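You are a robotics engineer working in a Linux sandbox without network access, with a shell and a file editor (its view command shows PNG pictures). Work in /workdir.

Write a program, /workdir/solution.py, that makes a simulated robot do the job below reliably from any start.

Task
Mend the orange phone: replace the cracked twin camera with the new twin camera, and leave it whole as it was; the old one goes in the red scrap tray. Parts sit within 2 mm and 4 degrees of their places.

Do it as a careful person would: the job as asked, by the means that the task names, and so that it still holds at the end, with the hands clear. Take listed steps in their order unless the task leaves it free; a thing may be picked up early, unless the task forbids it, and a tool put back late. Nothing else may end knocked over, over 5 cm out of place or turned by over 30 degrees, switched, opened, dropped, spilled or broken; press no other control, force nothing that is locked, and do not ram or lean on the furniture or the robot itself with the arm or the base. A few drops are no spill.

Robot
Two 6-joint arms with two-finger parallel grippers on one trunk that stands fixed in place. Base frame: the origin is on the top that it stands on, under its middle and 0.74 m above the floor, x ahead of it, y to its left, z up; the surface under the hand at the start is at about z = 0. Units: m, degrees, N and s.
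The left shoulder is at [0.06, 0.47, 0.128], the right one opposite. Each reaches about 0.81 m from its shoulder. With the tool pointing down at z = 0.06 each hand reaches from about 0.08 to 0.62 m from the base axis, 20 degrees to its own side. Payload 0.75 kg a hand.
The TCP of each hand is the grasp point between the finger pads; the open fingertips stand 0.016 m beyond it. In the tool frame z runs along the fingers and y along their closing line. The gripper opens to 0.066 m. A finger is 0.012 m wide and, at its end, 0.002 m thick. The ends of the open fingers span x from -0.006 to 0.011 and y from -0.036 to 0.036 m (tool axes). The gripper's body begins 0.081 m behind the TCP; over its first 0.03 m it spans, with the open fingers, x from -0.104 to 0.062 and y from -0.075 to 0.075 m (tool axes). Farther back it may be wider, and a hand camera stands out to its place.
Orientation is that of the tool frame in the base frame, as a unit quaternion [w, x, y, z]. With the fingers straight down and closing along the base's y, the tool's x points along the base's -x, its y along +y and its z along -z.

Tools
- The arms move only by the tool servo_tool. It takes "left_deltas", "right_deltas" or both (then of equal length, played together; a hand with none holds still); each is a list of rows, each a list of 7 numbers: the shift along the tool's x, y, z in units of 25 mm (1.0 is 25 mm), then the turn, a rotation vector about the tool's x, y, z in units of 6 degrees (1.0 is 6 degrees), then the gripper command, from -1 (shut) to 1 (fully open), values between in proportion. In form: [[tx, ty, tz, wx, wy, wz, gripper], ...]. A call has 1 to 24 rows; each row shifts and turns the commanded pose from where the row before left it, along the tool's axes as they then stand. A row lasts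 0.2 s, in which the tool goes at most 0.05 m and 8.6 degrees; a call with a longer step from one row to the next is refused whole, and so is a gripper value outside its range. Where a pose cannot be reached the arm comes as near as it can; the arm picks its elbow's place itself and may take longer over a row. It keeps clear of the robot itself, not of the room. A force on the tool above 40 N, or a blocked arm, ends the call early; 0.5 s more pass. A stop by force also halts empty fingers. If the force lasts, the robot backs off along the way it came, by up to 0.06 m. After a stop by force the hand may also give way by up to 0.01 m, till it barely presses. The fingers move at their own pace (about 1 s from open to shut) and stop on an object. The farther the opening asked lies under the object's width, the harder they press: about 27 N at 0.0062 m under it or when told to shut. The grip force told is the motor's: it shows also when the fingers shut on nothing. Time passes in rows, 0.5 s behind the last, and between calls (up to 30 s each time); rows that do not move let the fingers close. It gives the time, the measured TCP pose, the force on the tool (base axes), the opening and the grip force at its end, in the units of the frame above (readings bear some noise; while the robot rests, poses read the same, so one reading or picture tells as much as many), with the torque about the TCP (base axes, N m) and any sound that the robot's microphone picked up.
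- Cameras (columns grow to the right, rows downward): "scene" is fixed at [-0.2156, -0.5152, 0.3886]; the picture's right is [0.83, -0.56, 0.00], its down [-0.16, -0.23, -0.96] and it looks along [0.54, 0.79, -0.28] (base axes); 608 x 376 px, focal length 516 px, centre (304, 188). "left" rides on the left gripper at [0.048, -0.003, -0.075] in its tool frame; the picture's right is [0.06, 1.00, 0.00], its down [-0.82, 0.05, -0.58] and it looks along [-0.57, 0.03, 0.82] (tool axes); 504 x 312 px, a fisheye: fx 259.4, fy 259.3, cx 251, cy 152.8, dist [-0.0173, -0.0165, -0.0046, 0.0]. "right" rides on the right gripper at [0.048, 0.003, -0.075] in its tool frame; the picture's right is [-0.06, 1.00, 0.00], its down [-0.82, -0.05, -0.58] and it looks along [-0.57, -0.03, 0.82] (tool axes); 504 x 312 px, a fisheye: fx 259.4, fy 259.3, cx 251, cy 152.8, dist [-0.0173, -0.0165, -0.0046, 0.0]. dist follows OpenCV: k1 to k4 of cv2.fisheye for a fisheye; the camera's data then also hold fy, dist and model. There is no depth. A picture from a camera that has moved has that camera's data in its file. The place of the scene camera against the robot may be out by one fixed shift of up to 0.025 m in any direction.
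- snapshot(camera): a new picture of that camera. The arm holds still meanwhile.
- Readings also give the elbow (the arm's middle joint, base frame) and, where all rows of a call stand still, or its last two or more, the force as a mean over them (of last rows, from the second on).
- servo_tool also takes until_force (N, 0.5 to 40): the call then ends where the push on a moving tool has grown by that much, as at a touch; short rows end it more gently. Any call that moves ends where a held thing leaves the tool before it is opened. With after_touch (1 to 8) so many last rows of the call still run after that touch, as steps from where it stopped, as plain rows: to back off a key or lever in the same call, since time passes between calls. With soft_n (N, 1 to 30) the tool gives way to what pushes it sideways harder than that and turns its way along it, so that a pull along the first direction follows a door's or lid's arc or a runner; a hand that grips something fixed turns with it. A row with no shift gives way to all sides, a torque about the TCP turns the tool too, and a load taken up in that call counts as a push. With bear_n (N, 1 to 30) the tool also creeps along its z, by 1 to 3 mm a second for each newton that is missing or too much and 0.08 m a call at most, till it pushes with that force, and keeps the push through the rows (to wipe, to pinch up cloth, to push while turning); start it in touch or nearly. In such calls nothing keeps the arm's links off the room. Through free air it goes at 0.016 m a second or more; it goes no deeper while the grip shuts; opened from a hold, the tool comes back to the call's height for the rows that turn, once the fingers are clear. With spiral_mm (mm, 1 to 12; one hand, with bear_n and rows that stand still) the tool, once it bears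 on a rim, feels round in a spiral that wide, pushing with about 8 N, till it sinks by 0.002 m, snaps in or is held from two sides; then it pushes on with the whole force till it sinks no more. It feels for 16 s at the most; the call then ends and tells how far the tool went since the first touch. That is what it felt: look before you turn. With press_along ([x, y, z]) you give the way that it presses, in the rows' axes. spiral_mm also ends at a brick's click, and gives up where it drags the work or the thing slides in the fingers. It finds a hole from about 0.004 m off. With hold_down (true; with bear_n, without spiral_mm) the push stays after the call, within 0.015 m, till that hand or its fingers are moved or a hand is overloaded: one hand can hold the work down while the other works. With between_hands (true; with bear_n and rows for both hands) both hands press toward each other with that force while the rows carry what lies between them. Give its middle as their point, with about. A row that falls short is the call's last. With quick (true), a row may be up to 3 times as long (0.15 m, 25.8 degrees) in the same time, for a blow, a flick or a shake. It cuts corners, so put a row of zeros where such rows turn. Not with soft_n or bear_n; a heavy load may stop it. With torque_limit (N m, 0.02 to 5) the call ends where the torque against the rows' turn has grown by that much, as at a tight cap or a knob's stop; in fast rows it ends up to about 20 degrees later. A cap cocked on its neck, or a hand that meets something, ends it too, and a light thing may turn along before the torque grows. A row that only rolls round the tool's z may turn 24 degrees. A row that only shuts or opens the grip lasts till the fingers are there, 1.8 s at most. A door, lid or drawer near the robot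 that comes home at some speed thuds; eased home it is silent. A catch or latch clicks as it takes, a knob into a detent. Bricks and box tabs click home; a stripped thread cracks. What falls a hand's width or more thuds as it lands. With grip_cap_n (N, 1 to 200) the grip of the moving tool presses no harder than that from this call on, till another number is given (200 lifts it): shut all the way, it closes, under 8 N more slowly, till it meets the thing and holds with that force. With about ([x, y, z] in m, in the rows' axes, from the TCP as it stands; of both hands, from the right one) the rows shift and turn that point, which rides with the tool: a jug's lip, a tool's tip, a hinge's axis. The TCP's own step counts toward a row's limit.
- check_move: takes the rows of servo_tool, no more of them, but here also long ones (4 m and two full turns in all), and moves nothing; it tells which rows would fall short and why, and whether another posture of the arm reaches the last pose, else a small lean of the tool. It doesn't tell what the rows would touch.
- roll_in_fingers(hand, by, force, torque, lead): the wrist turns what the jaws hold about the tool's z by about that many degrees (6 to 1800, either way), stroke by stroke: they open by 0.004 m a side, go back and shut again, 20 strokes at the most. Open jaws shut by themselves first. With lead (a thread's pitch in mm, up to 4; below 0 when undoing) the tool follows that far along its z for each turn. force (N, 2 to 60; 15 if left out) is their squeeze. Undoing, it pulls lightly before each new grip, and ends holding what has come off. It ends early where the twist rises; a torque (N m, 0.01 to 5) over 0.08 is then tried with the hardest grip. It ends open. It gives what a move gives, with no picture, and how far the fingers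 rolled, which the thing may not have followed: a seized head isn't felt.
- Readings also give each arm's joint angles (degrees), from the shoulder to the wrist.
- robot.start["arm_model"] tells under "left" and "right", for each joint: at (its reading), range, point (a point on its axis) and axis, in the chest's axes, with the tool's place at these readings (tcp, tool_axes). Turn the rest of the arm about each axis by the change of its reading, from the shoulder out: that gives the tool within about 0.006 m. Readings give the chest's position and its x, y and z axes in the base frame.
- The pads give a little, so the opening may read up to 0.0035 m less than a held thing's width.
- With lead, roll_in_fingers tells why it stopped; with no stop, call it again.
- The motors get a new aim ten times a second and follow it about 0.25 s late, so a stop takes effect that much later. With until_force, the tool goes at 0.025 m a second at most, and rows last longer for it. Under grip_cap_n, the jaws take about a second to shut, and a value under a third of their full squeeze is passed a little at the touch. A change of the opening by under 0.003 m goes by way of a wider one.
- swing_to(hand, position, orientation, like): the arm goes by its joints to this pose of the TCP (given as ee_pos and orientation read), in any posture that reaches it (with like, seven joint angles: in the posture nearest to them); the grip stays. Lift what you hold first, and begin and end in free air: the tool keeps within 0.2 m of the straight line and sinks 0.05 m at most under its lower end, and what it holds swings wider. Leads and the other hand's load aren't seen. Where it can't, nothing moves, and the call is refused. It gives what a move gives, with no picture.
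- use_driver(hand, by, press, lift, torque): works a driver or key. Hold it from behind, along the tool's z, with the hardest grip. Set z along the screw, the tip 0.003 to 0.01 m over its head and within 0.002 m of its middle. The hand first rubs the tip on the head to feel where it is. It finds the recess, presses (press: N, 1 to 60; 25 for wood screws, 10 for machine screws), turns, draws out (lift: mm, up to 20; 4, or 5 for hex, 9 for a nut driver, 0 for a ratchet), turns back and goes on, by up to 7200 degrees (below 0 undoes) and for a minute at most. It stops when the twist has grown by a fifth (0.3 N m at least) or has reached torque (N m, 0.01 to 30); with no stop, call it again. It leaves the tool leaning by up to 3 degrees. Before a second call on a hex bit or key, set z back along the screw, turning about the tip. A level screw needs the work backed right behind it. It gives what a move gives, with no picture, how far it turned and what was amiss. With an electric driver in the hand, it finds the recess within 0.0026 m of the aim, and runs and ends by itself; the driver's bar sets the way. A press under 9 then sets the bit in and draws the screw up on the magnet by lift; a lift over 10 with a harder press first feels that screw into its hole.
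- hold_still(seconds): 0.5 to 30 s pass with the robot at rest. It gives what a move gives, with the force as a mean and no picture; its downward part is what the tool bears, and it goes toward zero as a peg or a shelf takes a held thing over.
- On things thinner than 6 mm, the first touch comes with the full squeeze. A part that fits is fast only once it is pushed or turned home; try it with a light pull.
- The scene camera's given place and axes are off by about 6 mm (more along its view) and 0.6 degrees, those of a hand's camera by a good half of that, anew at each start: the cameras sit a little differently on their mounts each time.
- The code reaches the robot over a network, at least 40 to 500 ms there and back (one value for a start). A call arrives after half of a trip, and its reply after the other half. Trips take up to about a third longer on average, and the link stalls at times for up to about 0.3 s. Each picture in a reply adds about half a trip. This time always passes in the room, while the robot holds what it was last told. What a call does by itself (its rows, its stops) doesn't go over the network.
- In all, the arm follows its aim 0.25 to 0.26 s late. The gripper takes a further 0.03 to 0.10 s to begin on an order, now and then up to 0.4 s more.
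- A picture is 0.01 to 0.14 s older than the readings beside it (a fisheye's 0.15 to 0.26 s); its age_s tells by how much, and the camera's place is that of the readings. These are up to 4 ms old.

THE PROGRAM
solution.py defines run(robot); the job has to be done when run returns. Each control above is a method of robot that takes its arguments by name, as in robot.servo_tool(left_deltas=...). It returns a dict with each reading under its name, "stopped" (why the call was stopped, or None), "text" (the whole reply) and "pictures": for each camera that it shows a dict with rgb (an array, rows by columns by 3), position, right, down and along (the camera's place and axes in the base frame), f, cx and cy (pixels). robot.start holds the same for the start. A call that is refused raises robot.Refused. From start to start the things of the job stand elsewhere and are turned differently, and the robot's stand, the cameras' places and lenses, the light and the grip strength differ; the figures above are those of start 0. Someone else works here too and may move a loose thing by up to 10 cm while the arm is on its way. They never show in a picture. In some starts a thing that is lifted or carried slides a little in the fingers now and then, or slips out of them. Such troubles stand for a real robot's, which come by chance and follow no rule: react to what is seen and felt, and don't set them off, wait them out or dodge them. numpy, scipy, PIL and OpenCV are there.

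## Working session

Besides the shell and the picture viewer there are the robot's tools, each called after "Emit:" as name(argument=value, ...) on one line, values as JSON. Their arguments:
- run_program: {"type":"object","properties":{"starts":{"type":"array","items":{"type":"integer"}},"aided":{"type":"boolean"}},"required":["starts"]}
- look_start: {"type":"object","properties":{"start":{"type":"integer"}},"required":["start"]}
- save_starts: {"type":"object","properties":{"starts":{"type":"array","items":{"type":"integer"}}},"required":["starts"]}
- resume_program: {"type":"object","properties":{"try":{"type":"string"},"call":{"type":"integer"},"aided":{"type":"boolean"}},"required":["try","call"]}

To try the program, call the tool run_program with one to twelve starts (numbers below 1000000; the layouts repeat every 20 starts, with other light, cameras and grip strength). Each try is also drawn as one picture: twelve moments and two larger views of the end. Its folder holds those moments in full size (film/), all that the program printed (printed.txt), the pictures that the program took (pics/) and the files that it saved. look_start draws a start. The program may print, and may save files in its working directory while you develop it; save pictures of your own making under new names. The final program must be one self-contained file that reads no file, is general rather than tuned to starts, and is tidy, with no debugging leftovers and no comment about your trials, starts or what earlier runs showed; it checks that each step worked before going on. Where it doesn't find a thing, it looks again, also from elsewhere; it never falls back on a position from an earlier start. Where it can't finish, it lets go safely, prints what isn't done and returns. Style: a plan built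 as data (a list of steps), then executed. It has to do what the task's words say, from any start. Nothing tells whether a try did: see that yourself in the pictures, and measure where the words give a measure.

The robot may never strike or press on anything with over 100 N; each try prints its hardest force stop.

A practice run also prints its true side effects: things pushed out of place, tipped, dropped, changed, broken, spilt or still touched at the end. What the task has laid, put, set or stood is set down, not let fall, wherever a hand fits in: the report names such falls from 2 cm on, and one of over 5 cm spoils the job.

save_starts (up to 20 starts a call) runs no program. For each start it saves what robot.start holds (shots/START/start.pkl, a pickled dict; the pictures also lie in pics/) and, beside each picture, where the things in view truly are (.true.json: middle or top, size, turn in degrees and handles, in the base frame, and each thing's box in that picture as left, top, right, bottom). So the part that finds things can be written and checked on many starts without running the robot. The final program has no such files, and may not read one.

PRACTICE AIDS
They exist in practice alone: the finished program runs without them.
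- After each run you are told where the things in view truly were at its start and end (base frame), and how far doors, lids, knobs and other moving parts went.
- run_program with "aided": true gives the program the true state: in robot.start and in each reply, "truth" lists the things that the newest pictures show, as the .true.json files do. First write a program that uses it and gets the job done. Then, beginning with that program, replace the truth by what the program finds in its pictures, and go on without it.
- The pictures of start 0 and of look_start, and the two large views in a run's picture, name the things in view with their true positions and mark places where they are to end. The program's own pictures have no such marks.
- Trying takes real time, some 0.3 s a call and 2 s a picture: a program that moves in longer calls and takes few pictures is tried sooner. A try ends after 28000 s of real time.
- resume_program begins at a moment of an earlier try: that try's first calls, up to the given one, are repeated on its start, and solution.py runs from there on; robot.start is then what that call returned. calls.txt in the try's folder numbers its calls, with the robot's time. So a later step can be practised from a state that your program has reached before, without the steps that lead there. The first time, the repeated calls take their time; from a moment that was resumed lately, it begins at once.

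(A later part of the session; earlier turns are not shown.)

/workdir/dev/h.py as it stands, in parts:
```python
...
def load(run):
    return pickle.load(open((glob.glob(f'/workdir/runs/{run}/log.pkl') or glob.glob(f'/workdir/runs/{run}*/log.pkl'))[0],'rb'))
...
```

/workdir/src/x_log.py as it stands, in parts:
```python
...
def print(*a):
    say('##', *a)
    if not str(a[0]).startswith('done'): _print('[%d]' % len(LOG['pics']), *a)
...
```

```bash
cd /workdir; cat src/e_job.py
```

```text
SHAPES = {'phone': PHONE, 'tray': TRAY, 'rest': REST, 'cover': COVER, 'bracket': BRACKET,
          'cracked camera': CAMERA, 'new camera': CAMERA}

# seat: the part's place in the phone; grip: where the fingertips take it; opening: of the fingers round it;
# width: what the shut fingers read; entry: how deep it goes into its seat; slack: allowed miss over the seat.
Part = namedtuple('Part', 'seat grip opening width entry snaps slack')
POCKET = flat(0.047, 0, 0.018)
PARTS = {
    'cover': Part(flat(-0.0004, -0.0002, 0.0227), flat(-0.0039, 0, 0.0058), 0.05, 0.0312, 0.003, True, doubt(0.5, 1, 0.6, 0.25)),
    'bracket': Part(flat(0.0469, -0.0001, 0.0213), flat(0, 0, 0.0023), 0.046, 0.0338, 0.005, True, doubt(0.5, 1, 1.2, 0.7)),
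    'cracked camera': Part(POCKET, flat(0, 0, 0.0036), 0.04, 0.0288, 0.0025, False, doubt(0.45, 1, 1.5, 0.8)),
    'new camera': Part(POCKET, flat(0, 0, 0.0032), 0.04, 0.0288, 0.0025, False, doubt(0.45, 1, 1.5, 0.8)),
}
ON_REST = flat(0, 0, 0.015)


# ---------------------------------------------------------------- what is where

def apart(shape, A, B):
    """How far the border of a thing lies from one place to another: sideways and up, at the most."""
    shifts = apply(inv(A) @ B, shape.border) - shape.border
    return norm(shifts[:, :2], axis=1).max(), np.abs(shifts[:, 2]).max()


def facing(place, yaw, period):
    """Of the places at which a thing looks the same, the one turned most nearly by yaw."""
    return place @ flat(0, 0, 0, period * np.round((yaw - yaw_of(place)) / period))


class Bench:
    """The believed places of the things, and the parts of the mat that were seen bare."""

    CELL = 0.003
    GRID = level_grid(np.array([0.3, 0.2, 0]), 130, CELL)

    def __init__(self):
        self.places = {}
        self.homes = {name: ('phone', part.seat) for name, part in PARTS.items()}
        self.homes['new camera'] = 'rest', ON_REST
        self.bare = np.zeros(self.GRID.shape[:2], np.uint8)

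    def home(self, name):
        carrier, offset = self.homes[name]
        return self.places[carrier] @ offset

    def at_home(self, name):
        return name in self.homes and norm(self.home(name)[:3, 3] - self.places[name][:3, 3]) < 0.008

    def put(self, name, place, held=None):
        """Note a thing's new place; what lies on it has gone along."""
        old = self.places.get(name)
        if old is not None and name not in PARTS:
            for part in PARTS:
                if part != held and SHAPES[name].distance(old, self.places[part][:3, 3]) < 0:
                    self.places[part] = place @ inv(old) @ self.places[part]
        self.places[name] = place

    def ground(self, name, point):
        """The height of whatever lies under a part at this point."""
        return max([0] + [place[2, 3] + top for other, place in self.places.items() if other != name
                          for box, _, top in SHAPES[other].blocks if outside(apply(inv(place), point), box) < 0])

    def fit(self, picture, name, prior, doubts, reach, shape=None):
        """Fit a thing; a fit that is too thin or of the wrong colour has no share."""
        shape = shape or SHAPES[name]
        others = [(SHAPES[part], self.places[part]) for part in PARTS if part in self.places and name == 'phone']
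        fit, wide = (picture.fit(shape, prior, doubts, pixels, others) for pixels in (3, reach))
        if wide.count > 1.03 * fit.count:
            fit = wide
        return fit if fit.count >= 24 and picture.has_hue(shape, fit.place) else fit._replace(share=0)

    def search(self, picture, name, centre, radius):
        """The best fit of a thing anywhere within radius of a point, or None."""
        shape, loose = HOLDER if name == 'phone' else SHAPES[name], name in PARTS
        fits = []
        for z in (0.002, 0.012, 0.021) if loose else (0,):
            for place in picture.candidates(shape, np.r_[centre[:2], z], radius):
                fit = self.fit(picture, name, place, doubt(10, 6, 5, 5) if loose else doubt(10, 6, 2.5, 5), 10, shape)
                taken = any(norm(there[:2, 3] - fit.place[:2, 3]) < 0.012 for other, there in self.places.items()
                            if loose and other != name and SHAPES[other] is shape)
                if fit.share > 0.7 and fit.count > 0.25 * len(shape.points) and not taken:
                    fits.append(fit)
        return max(fits, key=lambda fit: fit.count * fit.share ** 2, default=None)

    def sight(self, picture, name, radius=0.0, held=None):
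        """Measure a thing where it is believed to be, else within radius of there. Tells whether it was seen."""
        if self.at_home(name):
            carrier, before = self.homes[name][0], self.places[name]
            if self.sight(picture, carrier, radius):
                if norm(self.places[name][:3, 3] - before[:3, 3]) > 0.015 or self.sight_at_home(picture, name):
                    return True
        believed = self.places[name]
        if SHAPES[name] is CAMERA:
            fit = self.fit(picture, name, levelled(believed, self.ground(name, believed[:3, 3])), doubt(4, 0.3, 0.5, 4), 10)
        elif name in PARTS:
            fit = self.fit(picture, name, believed, doubt(4, 3, 3, 4), 10)
        else:
            fit = self.fit(picture, name, levelled(believed, 0), doubt(5, 3, 1, 3), 10)
        if fit.share < 0.7:
            fit = self.search(picture, name, believed[:3, 3], radius) if radius else None
        if fit:
            self.put(name, facing(fit.place, yaw_of(believed), SHAPES[name].period), held)
        return bool(fit)

    def sight_at_home(self, picture, name):
        if SHAPES[name] is not CAMERA:
            fit = self.fit(picture, name, self.home(name), doubt(2, 2, 2, 2), 8)
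        elif self.homes[name][0] == 'rest':
            fit = self.fit(picture, name, self.home(name), doubt(3, 0.2, 0.3, 5), 8)
        else:
            fit = self.fit(picture, name, self.home(name), doubt(1.5, 0.2, 0.3, 2), 4, SUNK_CAMERA)
        seen = fit.share > (0.5 if SHAPES[name] is CAMERA else 0.7)
        if seen:
            self.places[name] = fit.place
        return seen

    def note_mat(self, picture):
        pixels, eye = picture.project(np.eye(4), self.GRID), picture.camera[:3, 3]
        seen = picture.shows(pixels) & (norm(self.GRID - eye, axis=-1) < 1.6 * eye[2])
        hues = picture.hues(pixels)
        mat = seen & (norm(hues - MAT_GREEN, axis=-1) < 0.18)
        if mat.any():
            self.bare[seen] = norm(hues[seen] - np.median(hues[mat], axis=0), axis=-1) < 0.13

    def free_spot(self, name, shoulder):
        """A roomy spot near the part, in easy reach and well clear of unknown things, which may be tall."""
        def distance_from(cells):
            return cv2.distanceTransform(np.pad(np.uint8(~cells), 1), cv2.DIST_L2, 5)[1:-1, 1:-1] * self.CELL

        taken = cv2.morphologyEx(self.bare, cv2.MORPH_CLOSE, np.ones((5, 5), np.uint8)) == 0
        known = np.min([SHAPES[other].distance(place, self.GRID) for other, place in self.places.items() if other != name], 0)
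        free = np.float32(np.minimum(distance_from(taken), known))
        reach = norm(self.GRID[..., :2] - shoulder[:2], axis=-1)
        headroom = distance_from(taken & (known > 0.03))
        usable = (reach > 0.245) & (reach < 0.55) & (headroom > 0.065)
        patch = level_grid(np.zeros(3), int(SHAPES[name].radius / self.CELL) + 1, self.CELL)
        way = norm(self.GRID - self.places[name][:3, 3], axis=-1) - 2 * np.minimum(headroom, 0.11) + 2 * np.maximum(reach, 0.48)
        spots = []
        for turn in np.radians([0, 30, -30, 60, -60, -90]):
            yaw = yaw_of(self.places['phone']) + turn
            room = cv2.erode(free, np.uint8(SHAPES[name].distance(flat(0, 0, 0, yaw), patch) < 0))
            cost = np.where(usable & (room > 0.008), way - 8 * np.minimum(room, 0.025) + 0.08 * abs(turn), np.inf)
            spots.append((cost.min(), flat(*self.GRID.reshape(-1, 3)[cost.argmin()], yaw)))
        cost, spot = min(spots, key=lambda entry: entry[0])
        if np.isinf(cost):
            raise Trouble('no bare spot for the ' + name)
        return spot


# ---------------------------------------------------------------- the work

def hand_at(tips):
    """The tool's pose with the fingers along -z of a frame and their tips at its origin."""
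    return tips @ FINGERS_DOWN @ pose(-TIP)


def lookout(x, y, z=0.2):
    """A pose from which the hand's camera looks down on a point."""
    return hand_at(pose((x, y, z), (0, np.radians(20), 0)))


LOOKOUTS = [lookout(*spot) for spot in ((0.37, 0.17), (0.26, 0.2), (0.15, 0.17), (0.28, 0.03), (0.33, 0.33), (0.2, 0.08))]
OUT_OF_THE_WAY = hand_at(flat(0.25, -0.35, 0.24))
TRAVEL_HEIGHT = 0.052
CARRY_HEIGHT = 0.037


class Mender:
    """Moves the parts with the left hand, measuring each move with that hand's camera."""

    def __init__(self, robot):
        self.robot = robot
        self.arm = Arm(robot, 'left')
        self.bench = Bench()
        self.places = self.bench.places
        self.mount = camera_mount(robot.start, 'left')[0]
        self.held = self.hold = None

    # ---- looking

    def look(self):
        reply = self.robot.snapshot(camera='left')
        picture = Picture(reply['pictures']['left'], self.arm.pose @ self.mount)
        picture.mask_fingers(self.arm.pose, self.arm.width)
        if self.held:
            self.check_hold(picture)
        return picture

    def check_hold(self, picture):
        """Make sure that the part is still in the fingers, and measure how it sits there."""
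        name, place = self.held, self.arm.pose @ self.hold
        self.places[name] = place
        if self.arm.width < PARTS[name].width - 0.003:
            raise Trouble('the %s has left the fingers' % name)
        if SHAPES[name] is CAMERA:
            fit = self.bench.fit(picture, name, place, np.array([2, 0.1, 0.1, 3, 3, 3]) * MM, 6)
        else:
            fit = self.bench.fit(picture, name, place, doubt(3, 3, 4, 3), 10)
        if fit.share > (0.45 if SHAPES[name] is CAMERA else 0.7):
            self.places[name], self.hold = fit.place, inv(self.arm.pose) @ fit.place

    def measure(self, name):
        if not self.bench.sight(self.look(), name, held=self.held):
            raise Trouble('the %s is not where it was' % name)
        return self.places[name]

    def approach(self, name, view):
        """Bring the hand to the pose view(place) over a thing, following the thing if it has been moved."""
        for _ in range(5):
            wanted = view(self.places[name])
            self.travel(wanted)
            if not self.bench.sight(self.look(), name, 0.13, self.held):
                self.seek(name)
            elif norm(gap(wanted, view(self.places[name])) / doubt(8, 6, 6, 6)) < 1:
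                return
        raise Trouble('the %s does not show where it was seen' % name)

    def seek(self, name):
        """Look for a thing from other places: from low down with a part in the hand, else from high up."""
        x, y = self.places[name][:2, 3]
        if self.held:
            views = [pose((dx, dy, 0)) @ self.arm.pose for dx, dy in ((-0.06, 0.06), (0, 0.08), (-0.08, 0))]
        else:
            views = [lookout(x, y, 0.12)] + LOOKOUTS
        for view in views:
            self.travel(view)
            if self.bench.sight(self.look(), name, 0.2, self.held):
                return
        raise Trouble('cannot find the ' + name)

    # ---- getting ready

    def survey(self):
        """Clear the other hand away, find the things, and learn the arm's zero errors from how the phone shows."""
        other = Arm(self.robot, 'right')
        other.move(OUT_OF_THE_WAY)
        self.arm.read(other.reply)
        views, phones = [], []
        for number, view in enumerate(LOOKOUTS):
            if number < 3 or not phones:
                self.travel(view)
                views.append((self.look(), self.arm.q))
                fit = self.bench.search(views[-1][0], 'phone', view[:3, 3], 0.25)
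                phones += [(fit, *views[-1])] if fit else []
        if not phones:
            raise Trouble('cannot find the phone')
        self.calibrate(phones, views)
        for name in ('tray', 'rest'):
            self.places[name] = self.discover(name, [picture for picture, _ in views])
        self.places.update({name: self.bench.home(name) for name in PARTS})

    def calibrate(self, phones, views):
        phone = facing(max(phones, key=lambda seen: seen[0].count)[0].place, 0, np.pi)
        for offset in ((-0.03, -0.05, 0.12), (0.01, 0.04, 0.07)):
            self.travel(lookout(*(phone[:3, 3] * [1, 1, 0] + offset)))
            views.append((self.look(), self.arm.q))
            fit = self.bench.search(views[-1][0], 'phone', phone[:3, 3], 0.13)
            phones += [(fit, *views[-1])] if fit else []
        sightings = [(q, inv(picture.camera) @ facing(fit.place, yaw_of(phone), np.pi),
                      np.linalg.cholesky(fit.spread + np.diag(doubt(1.2, 1, 0.3, 0.3) ** 2))) for fit, picture, q in phones]

        def misses(x):
            errors, into = np.r_[0, x[3:]], inv(flat(x[0], x[1], 0, x[2]))
            return np.concatenate([x[3:] / np.radians([0.6, 0.8, 3, 1.5, 4])] + [
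                np.linalg.solve(root, twist(into @ self.arm.chain.forward(q + errors)[0] @ self.mount @ seen))
                for q, seen, root in sightings])

        x = least_squares(misses, np.r_[phone[:2, 3], yaw_of(phone), np.zeros(5)], loss='soft_l1', f_scale=2).x
        self.arm.zero_errors = np.r_[0, x[3:]]
        self.arm.read(self.arm.reply)
        for picture, q in views:
            picture.camera = self.arm.chain.forward(q + self.arm.zero_errors)[0] @ self.mount
            self.bench.note_mat(picture)
        ways = [flat(x[0], x[1], 0, x[2] + turn) for turn in (0, np.pi)]
        self.places['phone'] = max(ways, key=lambda way: sum(
            picture.fit(COVER, way @ PARTS['cover'].seat, doubt(3, 2, 1, 1), 6).count for picture, _ in views))

    def discover(self, name, pictures):
        """Find a thing in these pictures, or else in new ones."""
        for view in [None] + LOOKOUTS[::-1]:
            if view is not None:
                self.travel(view)
                pictures = [self.look()]
            fits = [self.bench.search(picture, name, picture.camera[:3, 3], 0.3) for picture in pictures]
            if any(fits):
                best = max(filter(None, fits), key=lambda fit: fit.count * fit.share ** 2)
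                return facing(best.place, yaw_of(self.places['phone']), np.pi)
        raise Trouble('cannot find the ' + name)

    # ---- moving

    def clear(self, tool):
        """The same pose, or one above it from which the hand and its part can travel."""
        if self.held:
            lowest = apply(tool @ self.hold, SHAPES[self.held].border * [1, 1, 0])[:, 2].min()
            return raised(tool, max(0, CARRY_HEIGHT - lowest))
        return raised(tool, max(0, TRAVEL_HEIGHT - apply(tool, TIP)[2]))

    def travel(self, target):
        """Go up, across and down."""
        if norm(self.arm.pose[:2, 3] - target[:2, 3]) > 0.012:
            if self.clear(self.arm.pose)[2, 3] > self.arm.pose[2, 3] + 0.003:
                self.arm.move(self.clear(self.arm.pose), pace=0.008)
            self.arm.move(self.clear(target), pace=0.018 if self.held else 0.028)
            if self.clear(target)[2, 3] < target[2, 3] + 0.001:
                return
        self.arm.move(target, pace=0.008)

    def grasp(self, name, place):
        """The tool's pose for gripping a part that lies at this place."""
        backwards = abs(yaw_of(self.places['phone'])) > np.pi / 2
        return hand_at(place @ PARTS[name].grip @ flat(0, 0, 0, np.pi * backwards))

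    def pick(self, name):
        part, arm = PARTS[name], self.arm
        above = SHAPES[name].top - part.grip[2, 3] + 0.005
        arm.opening = part.opening
        self.approach(name, lambda place: self.clear(raised(self.grasp(name, place), above + 0.012)))
        near = raised(self.grasp(name, self.places[name]), above)
        arm.move(near, pace=0.006)
        arm.settle(near, doubt(1.2, 1.5, 2, 1.5))
        arm.move(self.grasp(name, self.measure(name)), pace=0.004)
        slack = doubt(0.6, 0.35 if SHAPES[name] is CAMERA else 0.6, 1.5, 1)
        for _ in range(3):
            arm.settle(self.grasp(name, self.places[name]), slack)
            if np.abs(gap(arm.pose, self.grasp(name, self.measure(name))) / slack).max() < 1.5:
                break
        arm.grip(0)
        if abs(arm.width - part.width) > 0.002:
            raise Trouble('the fingers read %.1f mm on the %s' % (arm.width / MM, name))
        self.held, self.hold = name, inv(arm.pose) @ self.places[name]
        if SHAPES[name] is CAMERA:
            level = inv(self.grasp(name, np.eye(4)))
            x, _, z, _, pitch, _ = twist(inv(level) @ self.hold)
            self.hold = level @ pose((x, 0, z), (0, pitch, 0))
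        arm.dip(-part.entry - 0.003)
        self.look()

    def let_go(self):
        """Open the fingers and draw them off the part."""
        name = self.held
        self.places[name], self.held = self.arm.pose @ self.hold, None
        self.arm.grip(PARTS[name].opening)
        self.arm.move(raised(self.arm.pose, SHAPES[name].top + 0.008), pace=0.005)

    def set_down(self, place):
        """Lower the part to this place till it touches, and leave it there."""
        tool = raised(place @ inv(self.hold), 0.005)
        self.travel(tool)
        if self.arm.pose[2, 3] > tool[2, 3] + 0.005:
            raise Trouble('something is in the way of the ' + self.held)
        depth = self.arm.pose[2, 3] - tool[2, 3] + 0.008
        for _ in range(4):
            before = self.arm.pose[2, 3]
            self.arm.dip(depth)
            if before - self.arm.pose[2, 3] < depth - 0.002:
                break
            depth = 0.004
        self.let_go()

    def choose_spot(self, name):
        """A spot for the part that a new picture shows to be bare."""
        for _ in range(4):
            spot = self.bench.free_spot(name, self.arm.chain.pivots[0])
            self.travel(lookout(spot[0, 3] - 0.015, spot[1, 3], 0.12))
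            self.bench.note_mat(self.look())
            again = self.bench.free_spot(name, self.arm.chain.pivots[0])
            if norm(again[:2, 3] - spot[:2, 3]) < 0.04:
                break
        return again

    # ---- the steps

    def lay_aside(self, name):
        spot = self.choose_spot(name)
        self.pick(name)
        self.set_down(spot)
        self.approach(name, lambda place: self.clear(self.grasp(name, place)))
        if PHONE.distance(self.places['phone'], self.places[name][:3, 3]) < 0:
            raise Trouble('the %s still lies on the phone' % name)

    def scrap(self, name):
        def in_tray(tray):
            way = self.arm.chain.pivots[0, :2] - tray[:2, 3]
            x, y = tray[:2, 3] + way / norm(way) * np.clip(norm(way) - 0.54, 0, 0.018)
            return flat(x, y, TRAY.top, yaw_of(facing(tray, yaw_of(self.places['phone']), np.pi)))

        self.pick(name)
        self.approach('tray', lambda tray: self.clear(in_tray(tray) @ inv(self.hold)))
        self.set_down(in_tray(self.places['tray']))
        self.travel(self.clear(self.arm.pose))
        self.measure(name)
        if TRAY.distance(self.places['tray'], self.places[name][:3, 3]) > -0.005:
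            raise Trouble('the %s is not in the tray' % name)

    def seat(self, name):
        part = PARTS[name]
        self.pick(name)
        self.bench.homes[name] = 'phone', part.seat
        self.approach('phone', lambda phone: self.clear(raised(phone @ part.seat @ inv(self.hold), part.entry + 0.008)))
        for _ in range(3):
            self.line_up(name)
            if self.press_home(name):
                break
            self.arm.dip(-0.006)
        else:
            raise Trouble('the %s does not go in' % name)
        self.let_go()
        if 'pop' in self.arm.sounds.split('snap')[-1]:
            self.measure(name)
            raise Trouble('the %s has sprung out again' % name)
        sideways, up = apart(SHAPES[name], self.measure(name), self.bench.home(name))
        if sideways > 0.0016 or up > 0.0012:
            raise Trouble('the %s lies %.1f mm beside and %.1f mm above its seat' % (name, sideways / MM, up / MM))

    def line_up(self, name):
        """Hold the part just over its seat, measuring again till the aim stays the same."""
        part, arm = PARTS[name], self.arm
        arm.move(raised(self.bench.home(name), part.entry + 0.004) @ inv(self.hold), pace=0.005)
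        self.measure('phone')
        for _ in range(3):
            hold, target = self.hold, raised(self.bench.home(name), part.entry + 0.002)
            settled = arm.settle(target, part.slack, hold, self.bench.home(name)[2, 3] + 0.0015)
            self.measure('phone')
            change = gap(target, raised(self.bench.home(name), part.entry + 0.002)) - gap(arm.pose @ hold, self.places[name])
            if settled and np.abs(change / part.slack).max() < 0.8:
                break

    def press_home(self, name):
        """Push the part into its seat. Tells whether it went all the way and, if it has catches, snapped in."""
        self.arm.sounds = ''
        self.arm.dip(self.places[name][2, 3] - self.bench.home(name)[2, 3] + 0.003)
        for extra in (0.005, 0.008, 0):
            self.measure('phone')
            sideways, up = apart(SHAPES[name], self.bench.home(name), self.places[name])
            height = self.places[name][2, 3] - self.bench.home(name)[2, 3]
            if 'snap' in self.arm.sounds if PARTS[name].snaps else height < 0.0012:
                return True
            if not extra or sideways > 0.002:
                return False
            self.arm.dip(extra)

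    def withdraw(self):
        self.arm.opening = FULL_OPENING
        self.travel(LOOKOUTS[1])

    def recover(self):
        """After a trouble: leave the hand empty and clear of the things."""
        if self.held and self.arm.width < PARTS[self.held].width - 0.003:
            self.places[self.held], self.held = self.arm.pose @ self.hold, None
        if self.held:
            self.places[self.held] = self.arm.pose @ self.hold
            self.set_down(self.bench.free_spot(self.held, self.arm.chain.pivots[0]))
        self.arm.grip(max(self.arm.opening, min(self.arm.width + 0.01, FULL_OPENING)))
        self.arm.move(self.clear(self.arm.pose), pace=0.006)


PLAN = [
    ('find the things', Mender.survey, ()),
    ('take the cover off', Mender.lay_aside, ('cover',)),
    ('take the bracket off', Mender.lay_aside, ('bracket',)),
    ('put the cracked camera in the scrap tray', Mender.scrap, ('cracked camera',)),
    ('put the new camera in', Mender.seat, ('new camera',)),
    ('put the bracket back', Mender.seat, ('bracket',)),
    ('put the cover back', Mender.seat, ('cover',)),
    ('clear the hand away', Mender.withdraw, ()),
]
ATTEMPTS = 5


def run(robot):
    mender = Mender(robot)
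    for number, (title, action, arguments) in enumerate(PLAN):
        for attempt in range(ATTEMPTS):
            try:
                action(mender, *arguments)
                print('done:', title)
                break
            except Trouble as trouble:
                print('%s: %s' % (title, trouble))
                try:
                    mender.recover()
                except Trouble as trouble:
                    print(trouble)
        else:
            print('NOT DONE:', '; '.join(step[0] for step in PLAN[number:]))
            return
```

```bash
cd /workdir; cat runs/013_start18/trace.txt | cut -c1-200 | sed -n '95,330p'
```

```text
  settle True 0
27 seat.pick.measure t=116 tips [326.12 330.59  27.19] w 39.7 Fz 6.1
    fit rest 1.00/89 [ 0.14 -0.5  -0.21 -0.12  0.29 -0.04] 
    fit new camera 1.00/88 [-0.   -0.11 -0.15 -0.    0.13 -0.1 ] home [-0.   -0.11 -0.15 -0.    0.13 -0.1 ]
  settle True 10
28 seat.pick.measure t=127 tips [326.39 330.14  17.59] w 39.7 Fz -1.5
    fit rest 0.98/83 [-0.03  0.68  0.05 -0.23  0.25  0.03] 
    fit new camera 1.00/88 [ 0.09 -0.06 -0.14 -0.01  0.1  -0.18] home [ 0.09 -0.06 -0.14 -0.01  0.1  -0.18]
  settle True 1
29 seat.pick.measure t=128 tips [326.43 329.91  17.79] w 39.7 Fz -2.4
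    fit rest 0.99/86 [-0.   -1.06 -0.02 -0.13  0.17  0.02] 
    fit new camera 1.00/88 [ 0.07 -0.04 -0.1   0.01  0.11 -0.11] home [ 0.07 -0.04 -0.1   0.01  0.11 -0.11]
30 seat.pick t=131 tips [328.1  328.03  24.72] w 29.1 Fz -2.8
    truth new twin camera [324, 322, 26] -112.0 1
    fit new camera 1.00/58 [-0.03  0.   -0.01  0.02  0.03 -0.04] home [ 2.35 -0.65  6.8  -0.34 -1.19 -0.12]
31 seat.approach t=135 tips [401.21 207.7   38.37] w 29.1 Fz -2.0
    truth new twin camera [395, 200, 37] -90.0 1
    fit new camera 0.59/34 [-0.99 -0.   -0.   -0.    0.    0.01] home [-2.42  0.1  17.17  0.35  0.15  0.01]
    fit phone 0.99/159 [ 0.18 -0.45  0.28  0.39  0.23  0.08] 
32 seat.line_up.measure t=137 tips [403.59 207.19  27.58] w 29.1 Fz 5.3
    truth new twin camera [398, 199, 25] -90.0 1
    fit new camera 0.53/31 [ 0.1 -0.   0.  -0.  -0.   0. ] home [-0.1  -0.14  6.55  0.2   0.03 -0.15]
    fit phone 0.97/139 [-0.12  0.58  0.43  0.24  0.24 -0.11] 
  settle True 2
33 seat.line_up.measure t=139 tips [404.01 207.14  25.52] w 29.1 Fz -1.1
    truth new twin camera [398, 199, 23] -90.0 1
    fit new camera 0.50/29 [ 0.04 -0.    0.    0.   -0.   -0.  ] home [ 0.48 -0.75  4.35  0.58  0.02 -0.16]
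    fit phone 0.97/140 [ 0.03  0.34  0.59  0.3   0.2  -0.04] 
34 seat.press_home.measure t=141 tips [403.62 207.35  24.11] w 29.1 Fz 9.7
    fit new camera 0.50/29 [ 0.02 -0.   -0.    0.    0.   -0.  ] home [ 0.09 -0.81  2.76  0.52  0.29 -0.13]
    fit phone 0.94/134 [-0.13 -0.3   0.04  0.09  0.25  0.13] 
35 seat.press_home.measure t=143 tips [403.09 207.88  23.42] w 29.1 Fz 7.3
    truth new twin camera [397, 200, 22] -90.0 0
    fit new camera 0.00/18 [ 0.1  0.  -0.  -0.   0.   0. ] home [-0.23 -0.15  2.66  0.84  0.35 -0.14]
    fit phone 0.99/143 [-0.2   0.3   0.48  0.12  0.32 -0.07] 
36 seat.press_home.measure t=146 tips [403.29 207.78  23.12] w 29.1 Fz 11.4
    fit new camera 0.00/22 [ 0.04 -0.   -0.    0.    0.    0.  ] home [ 0.08 -0.49  1.97  0.82  0.28 -0.07]
    fit phone 0.98/142 [ 0.15 -0.02  0.27  0.14  0.21 -0.03] 
37 seat.line_up.measure t=149 tips [404.54 209.26  26.51] w 29.1 Fz -1.6
    truth new twin camera [399, 201, 25] -90.0 1
    fit new camera 0.50/29 [ 0.01 -0.   -0.    0.    0.01 -0.  ] home [ 1.22  0.97  5.47 -0.11  0.09  0.29]
    fit phone 0.99/136 [-0.1  -0.09  0.39  0.07  0.23 -0.02] 
  settle True 1
38 seat.line_up.measure t=150 tips [404.24 207.75  26.53] w 29.1 Fz -3.4
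    truth new twin camera [398, 199, 25] -90.0 1
    fit new camera 0.55/32 [-0.02 -0.   -0.    0.    0.01  0.  ] home [ 0.97 -0.48  5.39 -0.6   0.22 -0.15]
    fit phone 0.99/140 [-0.25  0.23  0.51  0.14  0.36  0.17] 
39 seat.press_home.measure t=152 tips [403.33 207.85  23.16] w 29.1 Fz 7.1
    truth new twin camera [397, 200, 22] -90.0 1
    fit new camera 0.00/22 [ 0.08  0.   -0.    0.    0.   -0.  ] home [ 0.34 -0.7   2.01 -0.32  0.54 -0.21]
    fit phone 0.97/128 [ 0.38 -0.26  0.32  0.36  0.29 -0.11] 
40 seat.press_home.measure t=154 tips [403.43 207.75  23.16] w 29.1 Fz 7.8
    truth new twin camera [397, 200, 22] -90.0 0
    fit new camera 0.00/21 [ 0.06  0.   -0.    0.    0.   -0.  ] home [ 0.06 -0.37  2.14 -0.54  0.61 -0.1 ]
    fit phone 0.98/129 [ 0.09 -0.09  0.29  0.32  0.25  0.05] 
41 seat.press_home.measure t=156 tips [403.42 207.69  22.96] w 29.1 Fz 10.3
    fit new camera 0.00/23 [ 0.11  0.    0.    0.    0.   -0.  ] home [ 0.02 -0.38  1.95 -0.39  0.76 -0.14]
    fit phone 0.98/128 [-0.01  0.02  0.36  0.33  0.21 -0.01] 
42 seat.line_up.measure t=160 tips [403.86 208.3   28.54] w 29.1 Fz 1.7
    truth new twin camera [398, 200, 27] -90.0 1
    fit new camera 0.53/31 [ 0.07 -0.   -0.    0.    0.   -0.  ] home [ 0.48  0.25  7.41 -0.07 -0.04  0.23]
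    fit phone 0.99/141 [-0.32 -0.16  0.22  0.37  0.15 -0.01] 
  settle True 1
43 seat.line_up.measure t=161 tips [403.67 207.51  25.34] w 29.1 Fz -1.2
    truth new twin camera [397, 200, 24] -90.0 0
    fit new camera 0.49/29 [ 0.04  0.   -0.    0.    0.   -0.  ] home [ 0.66 -0.37  4.31 -0.11  0.26 -0.12]
    fit phone 0.97/142 [0.39 0.07 0.45 0.25 0.3  0.13] 
  settle True 0
44 seat.line_up.measure t=161 tips [403.67 207.51  25.34] w 29.1 Fz -1.2
    fit new camera 0.46/27 [-0.02 -0.   -0.    0.01  0.   -0.02] home [ 0.19 -0.59  4.19  0.01  0.12 -0.27]
    fit phone 0.96/138 [ 0.14 -0.04  0.4   0.3   0.25 -0.12] 
45 seat.press_home.measure t=163 tips [403.31 207.68  23.06] w 29.1 Fz 9.9
    truth new twin camera [397, 200, 22] -90.0 0
    fit new camera 0.00/20 [ 0.05  0.   -0.   -0.    0.    0.  ] home [-0.24 -0.26  1.91  0.2   0.4  -0.27]
    fit phone 0.97/140 [-0.2   0.11  0.34  0.18  0.25 -0.15] 
46 seat.press_home.measure t=165 tips [403.42 207.48  22.96] w 29.1 Fz 9.7
    fit new camera 0.00/21 [-0.  0. -0. -0.  0.  0.] home [ 0.01 -0.49  1.89  0.31  0.39 -0.12]
    fit phone 0.97/141 [-0.01 -0.04  0.21  0.21  0.19  0.04] 
47 seat.press_home.measure t=167 tips [403.37 207.53  22.76] w 29.1 Fz 11.7
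    fit new camera 0.42/25 [ 0.04  0.   -0.   -0.    0.    0.01] home [ 0.02 -0.41  1.77  0.4   0.68 -0.14]
    fit phone 0.97/139 [-0.11  0.06  0.27  0.31  0.32  0.01] 
## put the new camera in: the new camera does not go in
48 seat.pick.approach t=184 tips [408.09 319.81  52.85] w 39.6 Fz -0.7
    truth new twin camera [404, 312, 4] -90.0 0
    fit new camera 0.94/83 [0.56 0.34 0.03 0.02 0.01 0.06] 
  settle True 0
49 seat.pick.measure t=187 tips [407.59 321.17  11.05] w 39.6 Fz 6.1
    fit new camera 0.91/80 [-0.19 -0.22 -0.13  0.03  0.17 -0.05] 
  settle True 2
50 seat.pick.measure t=190 tips [407.6  320.82   2.77] w 39.6 Fz -2.1
    fit new camera 0.64/56 [ 0.41 -0.19  0.07  0.03  0.02  0.12] 
## put the new camera in: the new camera is not where it was
51 seat.pick.approach t=196 tips [407.6  319.78  52.04] w 39.9 Fz -2.9
    fit new camera 0.94/83 [-0.07 -0.57  0.04  0.03 -0.01  0.2 ] 
  settle True 0
52 seat.pick.measure t=198 tips [407.21 319.6   11.09] w 39.9 Fz 6.3
    fit new camera 0.91/80 [ 0.28  0.54 -0.09  0.08  0.13 -0.21] 
  settle True 1
53 seat.pick.measure t=200 tips [408.03 320.77   3.09] w 39.9 Fz -3.6
    fit new camera 0.72/63 [-0.03 -0.17 -0.01  0.02  0.09  0.23] 
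54 seat.pick t=203 tips [409.24 321.12   9.25] w 28.8 Fz -5.8
    truth new twin camera [406, 313, 10] -90.0 1
    fit new camera 0.93/53 [ 0.19  0.01 -0.02  0.    0.04  0.  ] 
55 seat.approach t=208 tips [402.8  208.04  37.88] w 28.8 Fz -2.0
    truth new twin camera [397, 200, 38] -90.0 1
    fit new camera 0.81/46 [ 0.06  0.01 -0.   -0.    0.01  0.  ] home [ 0.38  0.17 16.67  0.28 -0.22 -0.02]
    fit phone 0.98/145 [ 0.35 -0.28  0.44  0.24  0.17 -0.04] 
56 seat.line_up.measure t=209 tips [402.98 208.71  28.2 ] w 28.8 Fz 5.7
    truth new twin camera [398, 201, 28] -90.0 1
    fit new camera 0.63/36 [ 0.05  0.   -0.   -0.    0.01  0.01] home [ 0.4   1.06  6.67  0.2  -0.14  0.05]
    fit phone 0.97/141 [-0.56  0.36  0.17  0.25  0.3   0.1 ] 
  settle True 3
57 seat.line_up.measure t=212 tips [402.54 207.66  25.45] w 28.8 Fz -3.1
    truth new twin camera [397, 200, 26] -90.0 0
    fit new camera 0.60/35 [ 0.07  0.   -0.   -0.01  0.    0.02] home [ 0.51 -0.44  4.31 -0.04  0.08 -0.05]
    fit phone 0.96/140 [ 0.26 -0.13  0.39  0.21  0.28 -0.05] 
58 seat.press_home.measure t=214 tips [402.27 208.39  21.67] w 28.8 Fz 7.7
    truth new twin camera [397, 200, 22] -90.0 1
    fit new camera 0.00/19 [ 0.12 -0.   -0.   -0.    0.    0.  ] home [0.11 0.45 0.29 0.35 0.68 0.12]
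    fit phone 0.94/124 [-0.08  0.07  0.21  0.36  0.34  0.08] 
59 seat.measure t=217 tips [401.88 212.56  36.71] w 39.7 Fz -8.9
    truth new twin camera [397, 200, 22] -90.0 0
    fit phone 0.96/167 [ 0.11 -0.14  0.7   0.12  0.23  0.05] 
    fit new camera 0.74/65 [-0.39  0.16  0.05 -0.   -0.    0.33] home [-0.39  0.16  0.05 -0.   -0.    0.33]
## done: put the new camera in
60 seat.pick.approach t=221 tips [215.34 122.37  51.59] w 45.9 Fz 0.1
    truth camera bracket [126, 90, 3] -96.0 0
    fit bracket 0.00/8 [-0.16 -1.33  0.01  0.27  0.03 -0.41] 
    search bracket None
61 seat.pick.approach.seek t=226 tips [216.12 122.07 117.42] w 45.9 Fz -3.0
    fit bracket 0.00/8 [ 2.33 -0.26  0.11  0.03  0.15 -0.37] 
    search bracket ('0.98/62', array([133.01,  93.35,   1.11,   0.31,  -0.13, 174.67]))
62 seat.pick.approach t=231 tips [134.83  93.56  50.21] w 45.9 Fz 6.7
    fit bracket 0.99/145 [-0.42 -0.53 -0.2  -0.5  -0.04 -0.3 ] 
  settle True 0
63 seat.pick.measure t=233 tips [133.12  93.85  10.45] w 45.9 Fz 6.6
    fit bracket 1.00/120 [ 0.51 -0.05  0.23  0.11 -0.06  0.01] 
  settle True 5
64 seat.pick.measure t=239 tips [133.46  93.04   3.36] w 45.9 Fz -1.5
    fit bracket 1.00/118 [-0.45  0.01  0.51  0.12  0.11  0.03] 
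  settle True 3
65 seat.pick.measure t=242 tips [132.13  92.21   3.64] w 45.9 Fz -2.7
    truth camera bracket [125, 90, 3] -96.0 0
    fit bracket 1.00/118 [ 0.38 -0.17  0.01 -0.22 -0.01 -0.17] 
66 seat.pick t=246 tips [132.69  90.65  10.52] w 33.5 Fz -5.3
    truth camera bracket [126, 88, 10] -97.0 1
    fit bracket 1.00/112 [-0.82 -0.36  0.34  0.25  0.08  0.06] 
67 seat.approach t=252 tips [401.59 206.42  41.36] w 33.5 Fz -1.8
    truth camera bracket [396, 198, 42] -90.0 0
    fit bracket 0.89/100 [-0.21 -0.04  0.19  0.36  0.06  0.23] home [-1.01 -1.5  18.02 -0.07 -0.07 -0.43]
    fit phone 0.98/122 [ 0.24  0.74  0.09  0.32  0.3  -0.06] 
68 seat.line_up.measure t=254 tips [401.63 206.73  33.06] w 33.5 Fz 5.5
    truth camera bracket [396, 199, 34] -90.0 1
    fit bracket 0.99/111 [ 0.12  0.07 -0.12  0.03 -0.89 -0.02] home [-1.09 -1.75 10.26 -0.37 -0.89 -0.11]
    fit phone 0.97/110 [-0.28 -0.56  0.32  0.31  0.24  0.01] 
  settle True 7
69 seat.line_up.measure t=261 tips [403.57 207.43  30.99] w 33.5 Fz -3.2
    truth camera bracket [398, 199, 32] -90.0 0
    fit bracket 0.98/110 [-0.04 -0.07  0.17 -0.03  0.38  0.04] home [ 1.13 -0.61  8.1  -0.28 -0.67  0.02]
    fit phone 0.99/105 [-0.06 -0.01  0.49  0.03  0.26 -0.1 ] 
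70 seat.press_home.measure t=264 tips [402.49 207.62  24.92] w 33.5 Fz 1.9
    truth camera bracket [397, 200, 24] -90.0 1
    fit bracket 0.99/111 [-0.01 -0.    0.13 -0.28  0.33 -0.15] home [ 0.11 -0.45  1.99  0.06  0.22 -0.07]
    fit phone 0.98/106 [-0.31  0.15 -0.2   0.14  0.34 -0.05] 
71 seat.press_home.measure t=266 tips [402.23 207.89  22.94] w 33.5 Fz 8.3
    truth camera bracket [397, 200, 24] -90.0 0
    fit bracket 1.00/112 [ 0.17  0.04 -0.13  0.2  -0.55  0.22] home [ 0.3  -0.2   0.63  0.39 -0.19  0.2 ]
    fit phone 0.96/92 [ 0.46 -0.28  0.22  0.34  0.22  0.07] 
72 seat.press_home.measure t=268 tips [402.1  207.91  22.83] w 33.5 Fz 14.1
    fit bracket 1.00/112 [ 0.05 -0.01  0.07 -0.17 -0.13  0.04] home [-0.2   0.12  0.08  0.01 -0.09  0.06]
    fit phone 0.98/94 [-0.09  0.05  0.22  0.35  0.28 -0.01] 
  !! seat.dip {'heard': 'pop'} heard: pop
73 seat.line_up.measure t=271 tips [402.68 207.11  33.06] w 33.5 Fz -1.7
    truth camera bracket [398, 199, 34] -90.0 0
    fit bracket 0.97/109 [-0.03  0.01 -0.07  0.16 -0.26  0.12] home [ 0.36 -0.66 10.3  -0.14 -0.42  0.39]
    fit phone 0.97/105 [0.   0.3  0.55 0.1  0.24 0.01] 
  settle True 7
74 seat.line_up.measure t=278 tips [403.22 207.5   30.79] w 33.5 Fz -1.6
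    truth camera bracket [398, 199, 32] -90.0 1
    fit bracket 0.97/109 [-0.02 -0.02  0.15 -0.31  0.05 -0.08] home [ 0.9  -0.75  7.8   0.03 -0.1   0.06]
    fit phone 0.98/105 [ 0.01 -0.39  0.31  0.02  0.22  0.08] 
  !! seat.press_home.dip {'heard': 'snap'} heard: snap
75 seat.press_home.measure t=281 tips [402.1  207.93  22.93] w 33.5 Fz 7.5
    truth camera bracket [397, 200, 24] -90.0 1
    fit bracket 1.00/113 [ 0.12 -0.01 -0.04 -0.1  -0.53 -0.02] home [-0.07 -0.01  0.12  0.47  0.09 -0.19]
    fit phone 0.98/95 [ 0.04  0.11  0.25  0.28  0.21 -0.15] 
76 seat.measure t=284 tips [402.41 212.23  36.94] w 45.8 Fz -9.4
    truth camera bracket [397, 200, 24] -90.0 0
    fit phone 0.92/121 [0.15 0.34 0.87 0.07 0.29 0.07] 
    fit bracket 1.00/126 [-0.12 -0.03  0.16  0.32 -0.43  0.01] home [-0.12 -0.03  0.16  0.32 -0.43  0.01]
## done: put the bracket back
77 seat.pick.approach t=288 tips [154.4  218.83  50.52] w 49.9 Fz -1.4
    fit cover 1.00/171 [-0.39  0.02 -0.35 -0.1  -0.08  0.03] 
  settle True 0
78 seat.pick.measure t=290 tips [152.   216.89  21.69] w 49.9 Fz 5.7
    fit cover 1.00/163 [0.33 0.01 0.18 0.17 0.11 0.04] 
  settle True 2
79 seat.pick.measure t=294 tips [152.38 217.49   5.89] w 49.9 Fz -2.6
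    fit cover 1.00/156 [ 0.04 -0.07  0.22 -0.1  -0.03 -0.08] 
80 seat.pick t=297 tips [153.42 215.71  10.67] w 31.1 Fz -7.2
    truth orange phone cover [152, 212, 13] -90.0 1
    fit cover 1.00/122 [-0.22  0.19  0.21  0.04  0.08 -0.07] 
81 seat.approach t=302 tips [349.42 207.    45.25] w 31.1 Fz -1.6
    truth orange phone cover [348, 200, 49] -90.0 1
    fit cover 1.00/122 [ 0.01  0.02  0.01  0.14  0.02 -0.01] home [-2.12 -0.47 16.43 -0.36  0.3   0.15]
    fit phone 1.00/74 [ 0.18 -0.26  0.09  0.34  0.37  0.25] 
82 seat.line_up.measure t=304 tips [350.71 207.89  35.38] w 31.1 Fz 5.3
    truth orange phone cover [349, 200, 39] -90.0 1
    fit cover 1.00/122 [-0.2  -0.05  0.33  0.07  0.18  0.06] home [-1.17  0.82  7.67  0.21  0.28  0.01]
    fit phone 1.00/60 [-0.33  0.21  0.13 -0.01  0.34 -0.07] 
  settle True 7
83 seat.line_up.measure t=311 tips [352.35 206.51  33.16] w 30.9 Fz -2.0
    truth orange phone cover [351, 199, 37] -90.0 0
    fit cover 1.00/121 [-0.01 -0.01  0.01 -0.03  0.01  0.01] home [ 0.82 -1.04  5.47  0.06 -0.12  0.06]
    fit phone 1.00/59 [ 0.39 -0.35  0.33  0.03  0.11 -0.03] 
  !! seat.press_home.dip {'heard': 'snap'} heard: snap
84 seat.press_home.measure t=313 tips [351.34 207.26  27.88] w 30.9 Fz 6.7
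    truth orange phone cover [350, 200, 31] -90.0 0
    fit cover 1.00/121 [ 0.16 -0.08  0.03 -0.48 -0.71 -0.07] home [-0.33  0.06 -0.03  0.    0.1   0.01]
    fit phone 1.00/67 [-0.2   0.06  0.21 -0.2   0.5  -0.1 ] 
85 seat.measure t=317 tips [351.22 207.51  53.04] w 49.8 Fz -8.5
    fit phone 0.97/119 [ 0.03 -0.18  0.45  0.11  0.27 -0.01] 
    fit cover 1.00/163 [-0.03  0.15  0.15 -0.33 -0.26  0.13] home [-0.03  0.15  0.15 -0.33 -0.26  0.13]
## done: put the cover back
## done: clear the hand away
zero errors [ 0.   -0.06  0.3  -3.16 -0.34  0.82]
```

```bash
cd /workdir; cat dev/h.py; python3 - <<'E'
import pickle,glob
for f in sorted(glob.glob('runs/013_*/log.pkl')):
    L=pickle.load(open(f,'rb'))
    ks={}
    for i,p in enumerate(L['pics']): ks.setdefault(tuple(p['keys']),[]).append(i)
    print(f,{k:(len(v) if len(v)>4 else v) for k,v in ks.items()})
E
grep -n -i "snap\|pop\|heard" runs/013_start18/calls.txt | head -20; ls runs/013_start18; sed -n 1,12p runs/013_start18/calls.txt
```

```text
import pickle,glob,sys,os,json,time
for _f in ('a_geom','b_see','c_arm','d_shapes','e_job'):
    if os.path.exists(f'/workdir/src/{_f}.py'): exec(open(f'/workdir/src/{_f}.py').read())
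np.set_printoptions(precision=2, suppress=True, linewidth=200)
def campose(d): return pose(d['position'],squared(np.array([d['right'],d['down'],d['along']]).T))
def tw(T): t=twist(T); return np.r_[t[:3]*1000,np.degrees(t[3:])]
def six(t): return np.r_[t[:3] * 1000, np.degrees(t[3:])]
def draw(P,items,sc=2,crop=None,gamma=0.8,text=''):
    im=np.uint8(255*np.clip(P.rgb[...,::-1]/230,0,1)**gamma)
    im[P.clear==0]=im[P.clear==0]//2+[40,0,0]
    im=cv2.resize(im,None,fx=sc,fy=sc,interpolation=cv2.INTER_CUBIC)
    for shape,place,*o in items:
        ol=shape.outline(place,P.camera[:3,3],*o)
        if not len(ol[0]): continue
        p,f,a,s=P.edges(place,ol,2); at=P.project(place,p); good=(np.abs(((at-f)*a).sum(1))<.8)&(s>3.5)
        for u,k in zip(at,good): cv2.circle(im,tuple(np.round(((u+.5)*sc-.5)*8).astype(int)),8,(0,255,0) if k else (0,0,255),-1,cv2.LINE_AA,3)
    if crop is not None: im=im[int(crop[1]*sc):int(crop[3]*sc),int(crop[0]*sc):int(crop[2]*sc)].copy()
    cv2.putText(im,text,(5,15),0,0.5,(0,255,255),1)
    return im
def sheet(ims,cols,path='/workdir/dev/a.png'):
    ims=list(ims)
    while len(ims)%cols: ims.append(np.zeros_like(ims[0]))
    cv2.imwrite(path,np.vstack([np.hstack(ims[i:i+cols]) for i in range(0,len(ims),cols)]))
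def ortho(P,place,c,half,z,res,grid=0.005,gamma=0.6):
    xs=np.arange(half[0],-half[0],-res)+c[0]; ys=np.arange(half[1],-half[1],-res)+c[1]
    X,Y=np.meshgrid(xs,ys,indexing='ij'); Q=np.stack([X,Y,np.full_like(X,z)],-1)
    im=P.sample(P.project(place,Q)); im=np.uint8(255*np.clip(im[...,::-1]/230,0,1)**gamma).copy()
    if grid:
        for gx in np.arange(-int(half[0]/grid),int(half[0]/grid)+1)*grid:
            for gy in np.arange(-int(half[1]/grid),int(half[1]/grid)+1)*grid:
                cv2.circle(im,(int(round((half[1]-gy)/res)),int(round((half[0]-gx)/res))),1 if abs(gx)+abs(gy)>1e-9 else 3,(0,255,255),-1)
    return im
def load(run):
    return pickle.load(open((glob.glob(f'/workdir/runs/{run}/log.pkl') or glob.glob(f'/workdir/runs/{run}*/log.pkl'))[0],'rb'))
def pic(e,mask=True):
    P=Picture(e['d'],e['pose']@inv(e['tool']))
    if mask: P.mask_fingers(e['pose'],e['width'])
    return P
runs/013_start13/log.pkl {('stopped', 'text', 'taken', 'truth', 'pictures'): 53}
runs/013_start14/log.pkl {('stopped', 'text', 'taken', 'truth', 'pictures'): 53}
runs/013_start15/log.pkl {('stopped', 'text', 'taken', 'truth', 'pictures'): 53}
runs/013_start16/log.pkl {('stopped', 'text', 'taken', 'truth', 'pictures'): 62}
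runs/013_start17/log.pkl {('stopped', 'text', 'taken', 'truth', 'pictures'): 50}
runs/013_start18/log.pkl {('stopped', 'text', 'taken', 'truth', 'pictures'): 86}
runs/013_start19/log.pkl {('stopped', 'text', 'taken', 'truth', 'pictures'): 51}
runs/013_start27/log.pkl {('stopped', 'text', 'taken', 'truth', 'pictures'): 51}
3:3 5.3 s snapshot
5:5 8.3 s snapshot
7:7 11.1 s snapshot
9:9 14.3 s snapshot
11:11 16.7 s snapshot
13:13 24.1 s snapshot
15:15 26.3 s snapshot
17:17 28.5 s snapshot
19:19 31.2 s snapshot
21:21 33.0 s snapshot
26:26 38.0 s snapshot
29:29 41.0 s snapshot
37:37 54.6 s snapshot
39:39 56.8 s snapshot
41:41 59.7 s snapshot
43:43 61.6 s snapshot
47:47 65.3 s snapshot
50:50 69.2 s snapshot
58:58 82.2 s snapshot
60:60 84.9 s snapshot
calls.txt
film
film.png
log.pkl
pics
printed.txt
solution.py
trace.txt
1 2.7 s servo_tool
2 5.3 s servo_tool
3 5.3 s snapshot
4 8.3 s servo_tool
5 8.3 s snapshot
6 11.1 s servo_tool
7 11.1 s snapshot
8 14.3 s servo_tool
9 14.3 s snapshot
10 16.6 s servo_tool
11 16.7 s snapshot
12 24.0 s servo_tool
```

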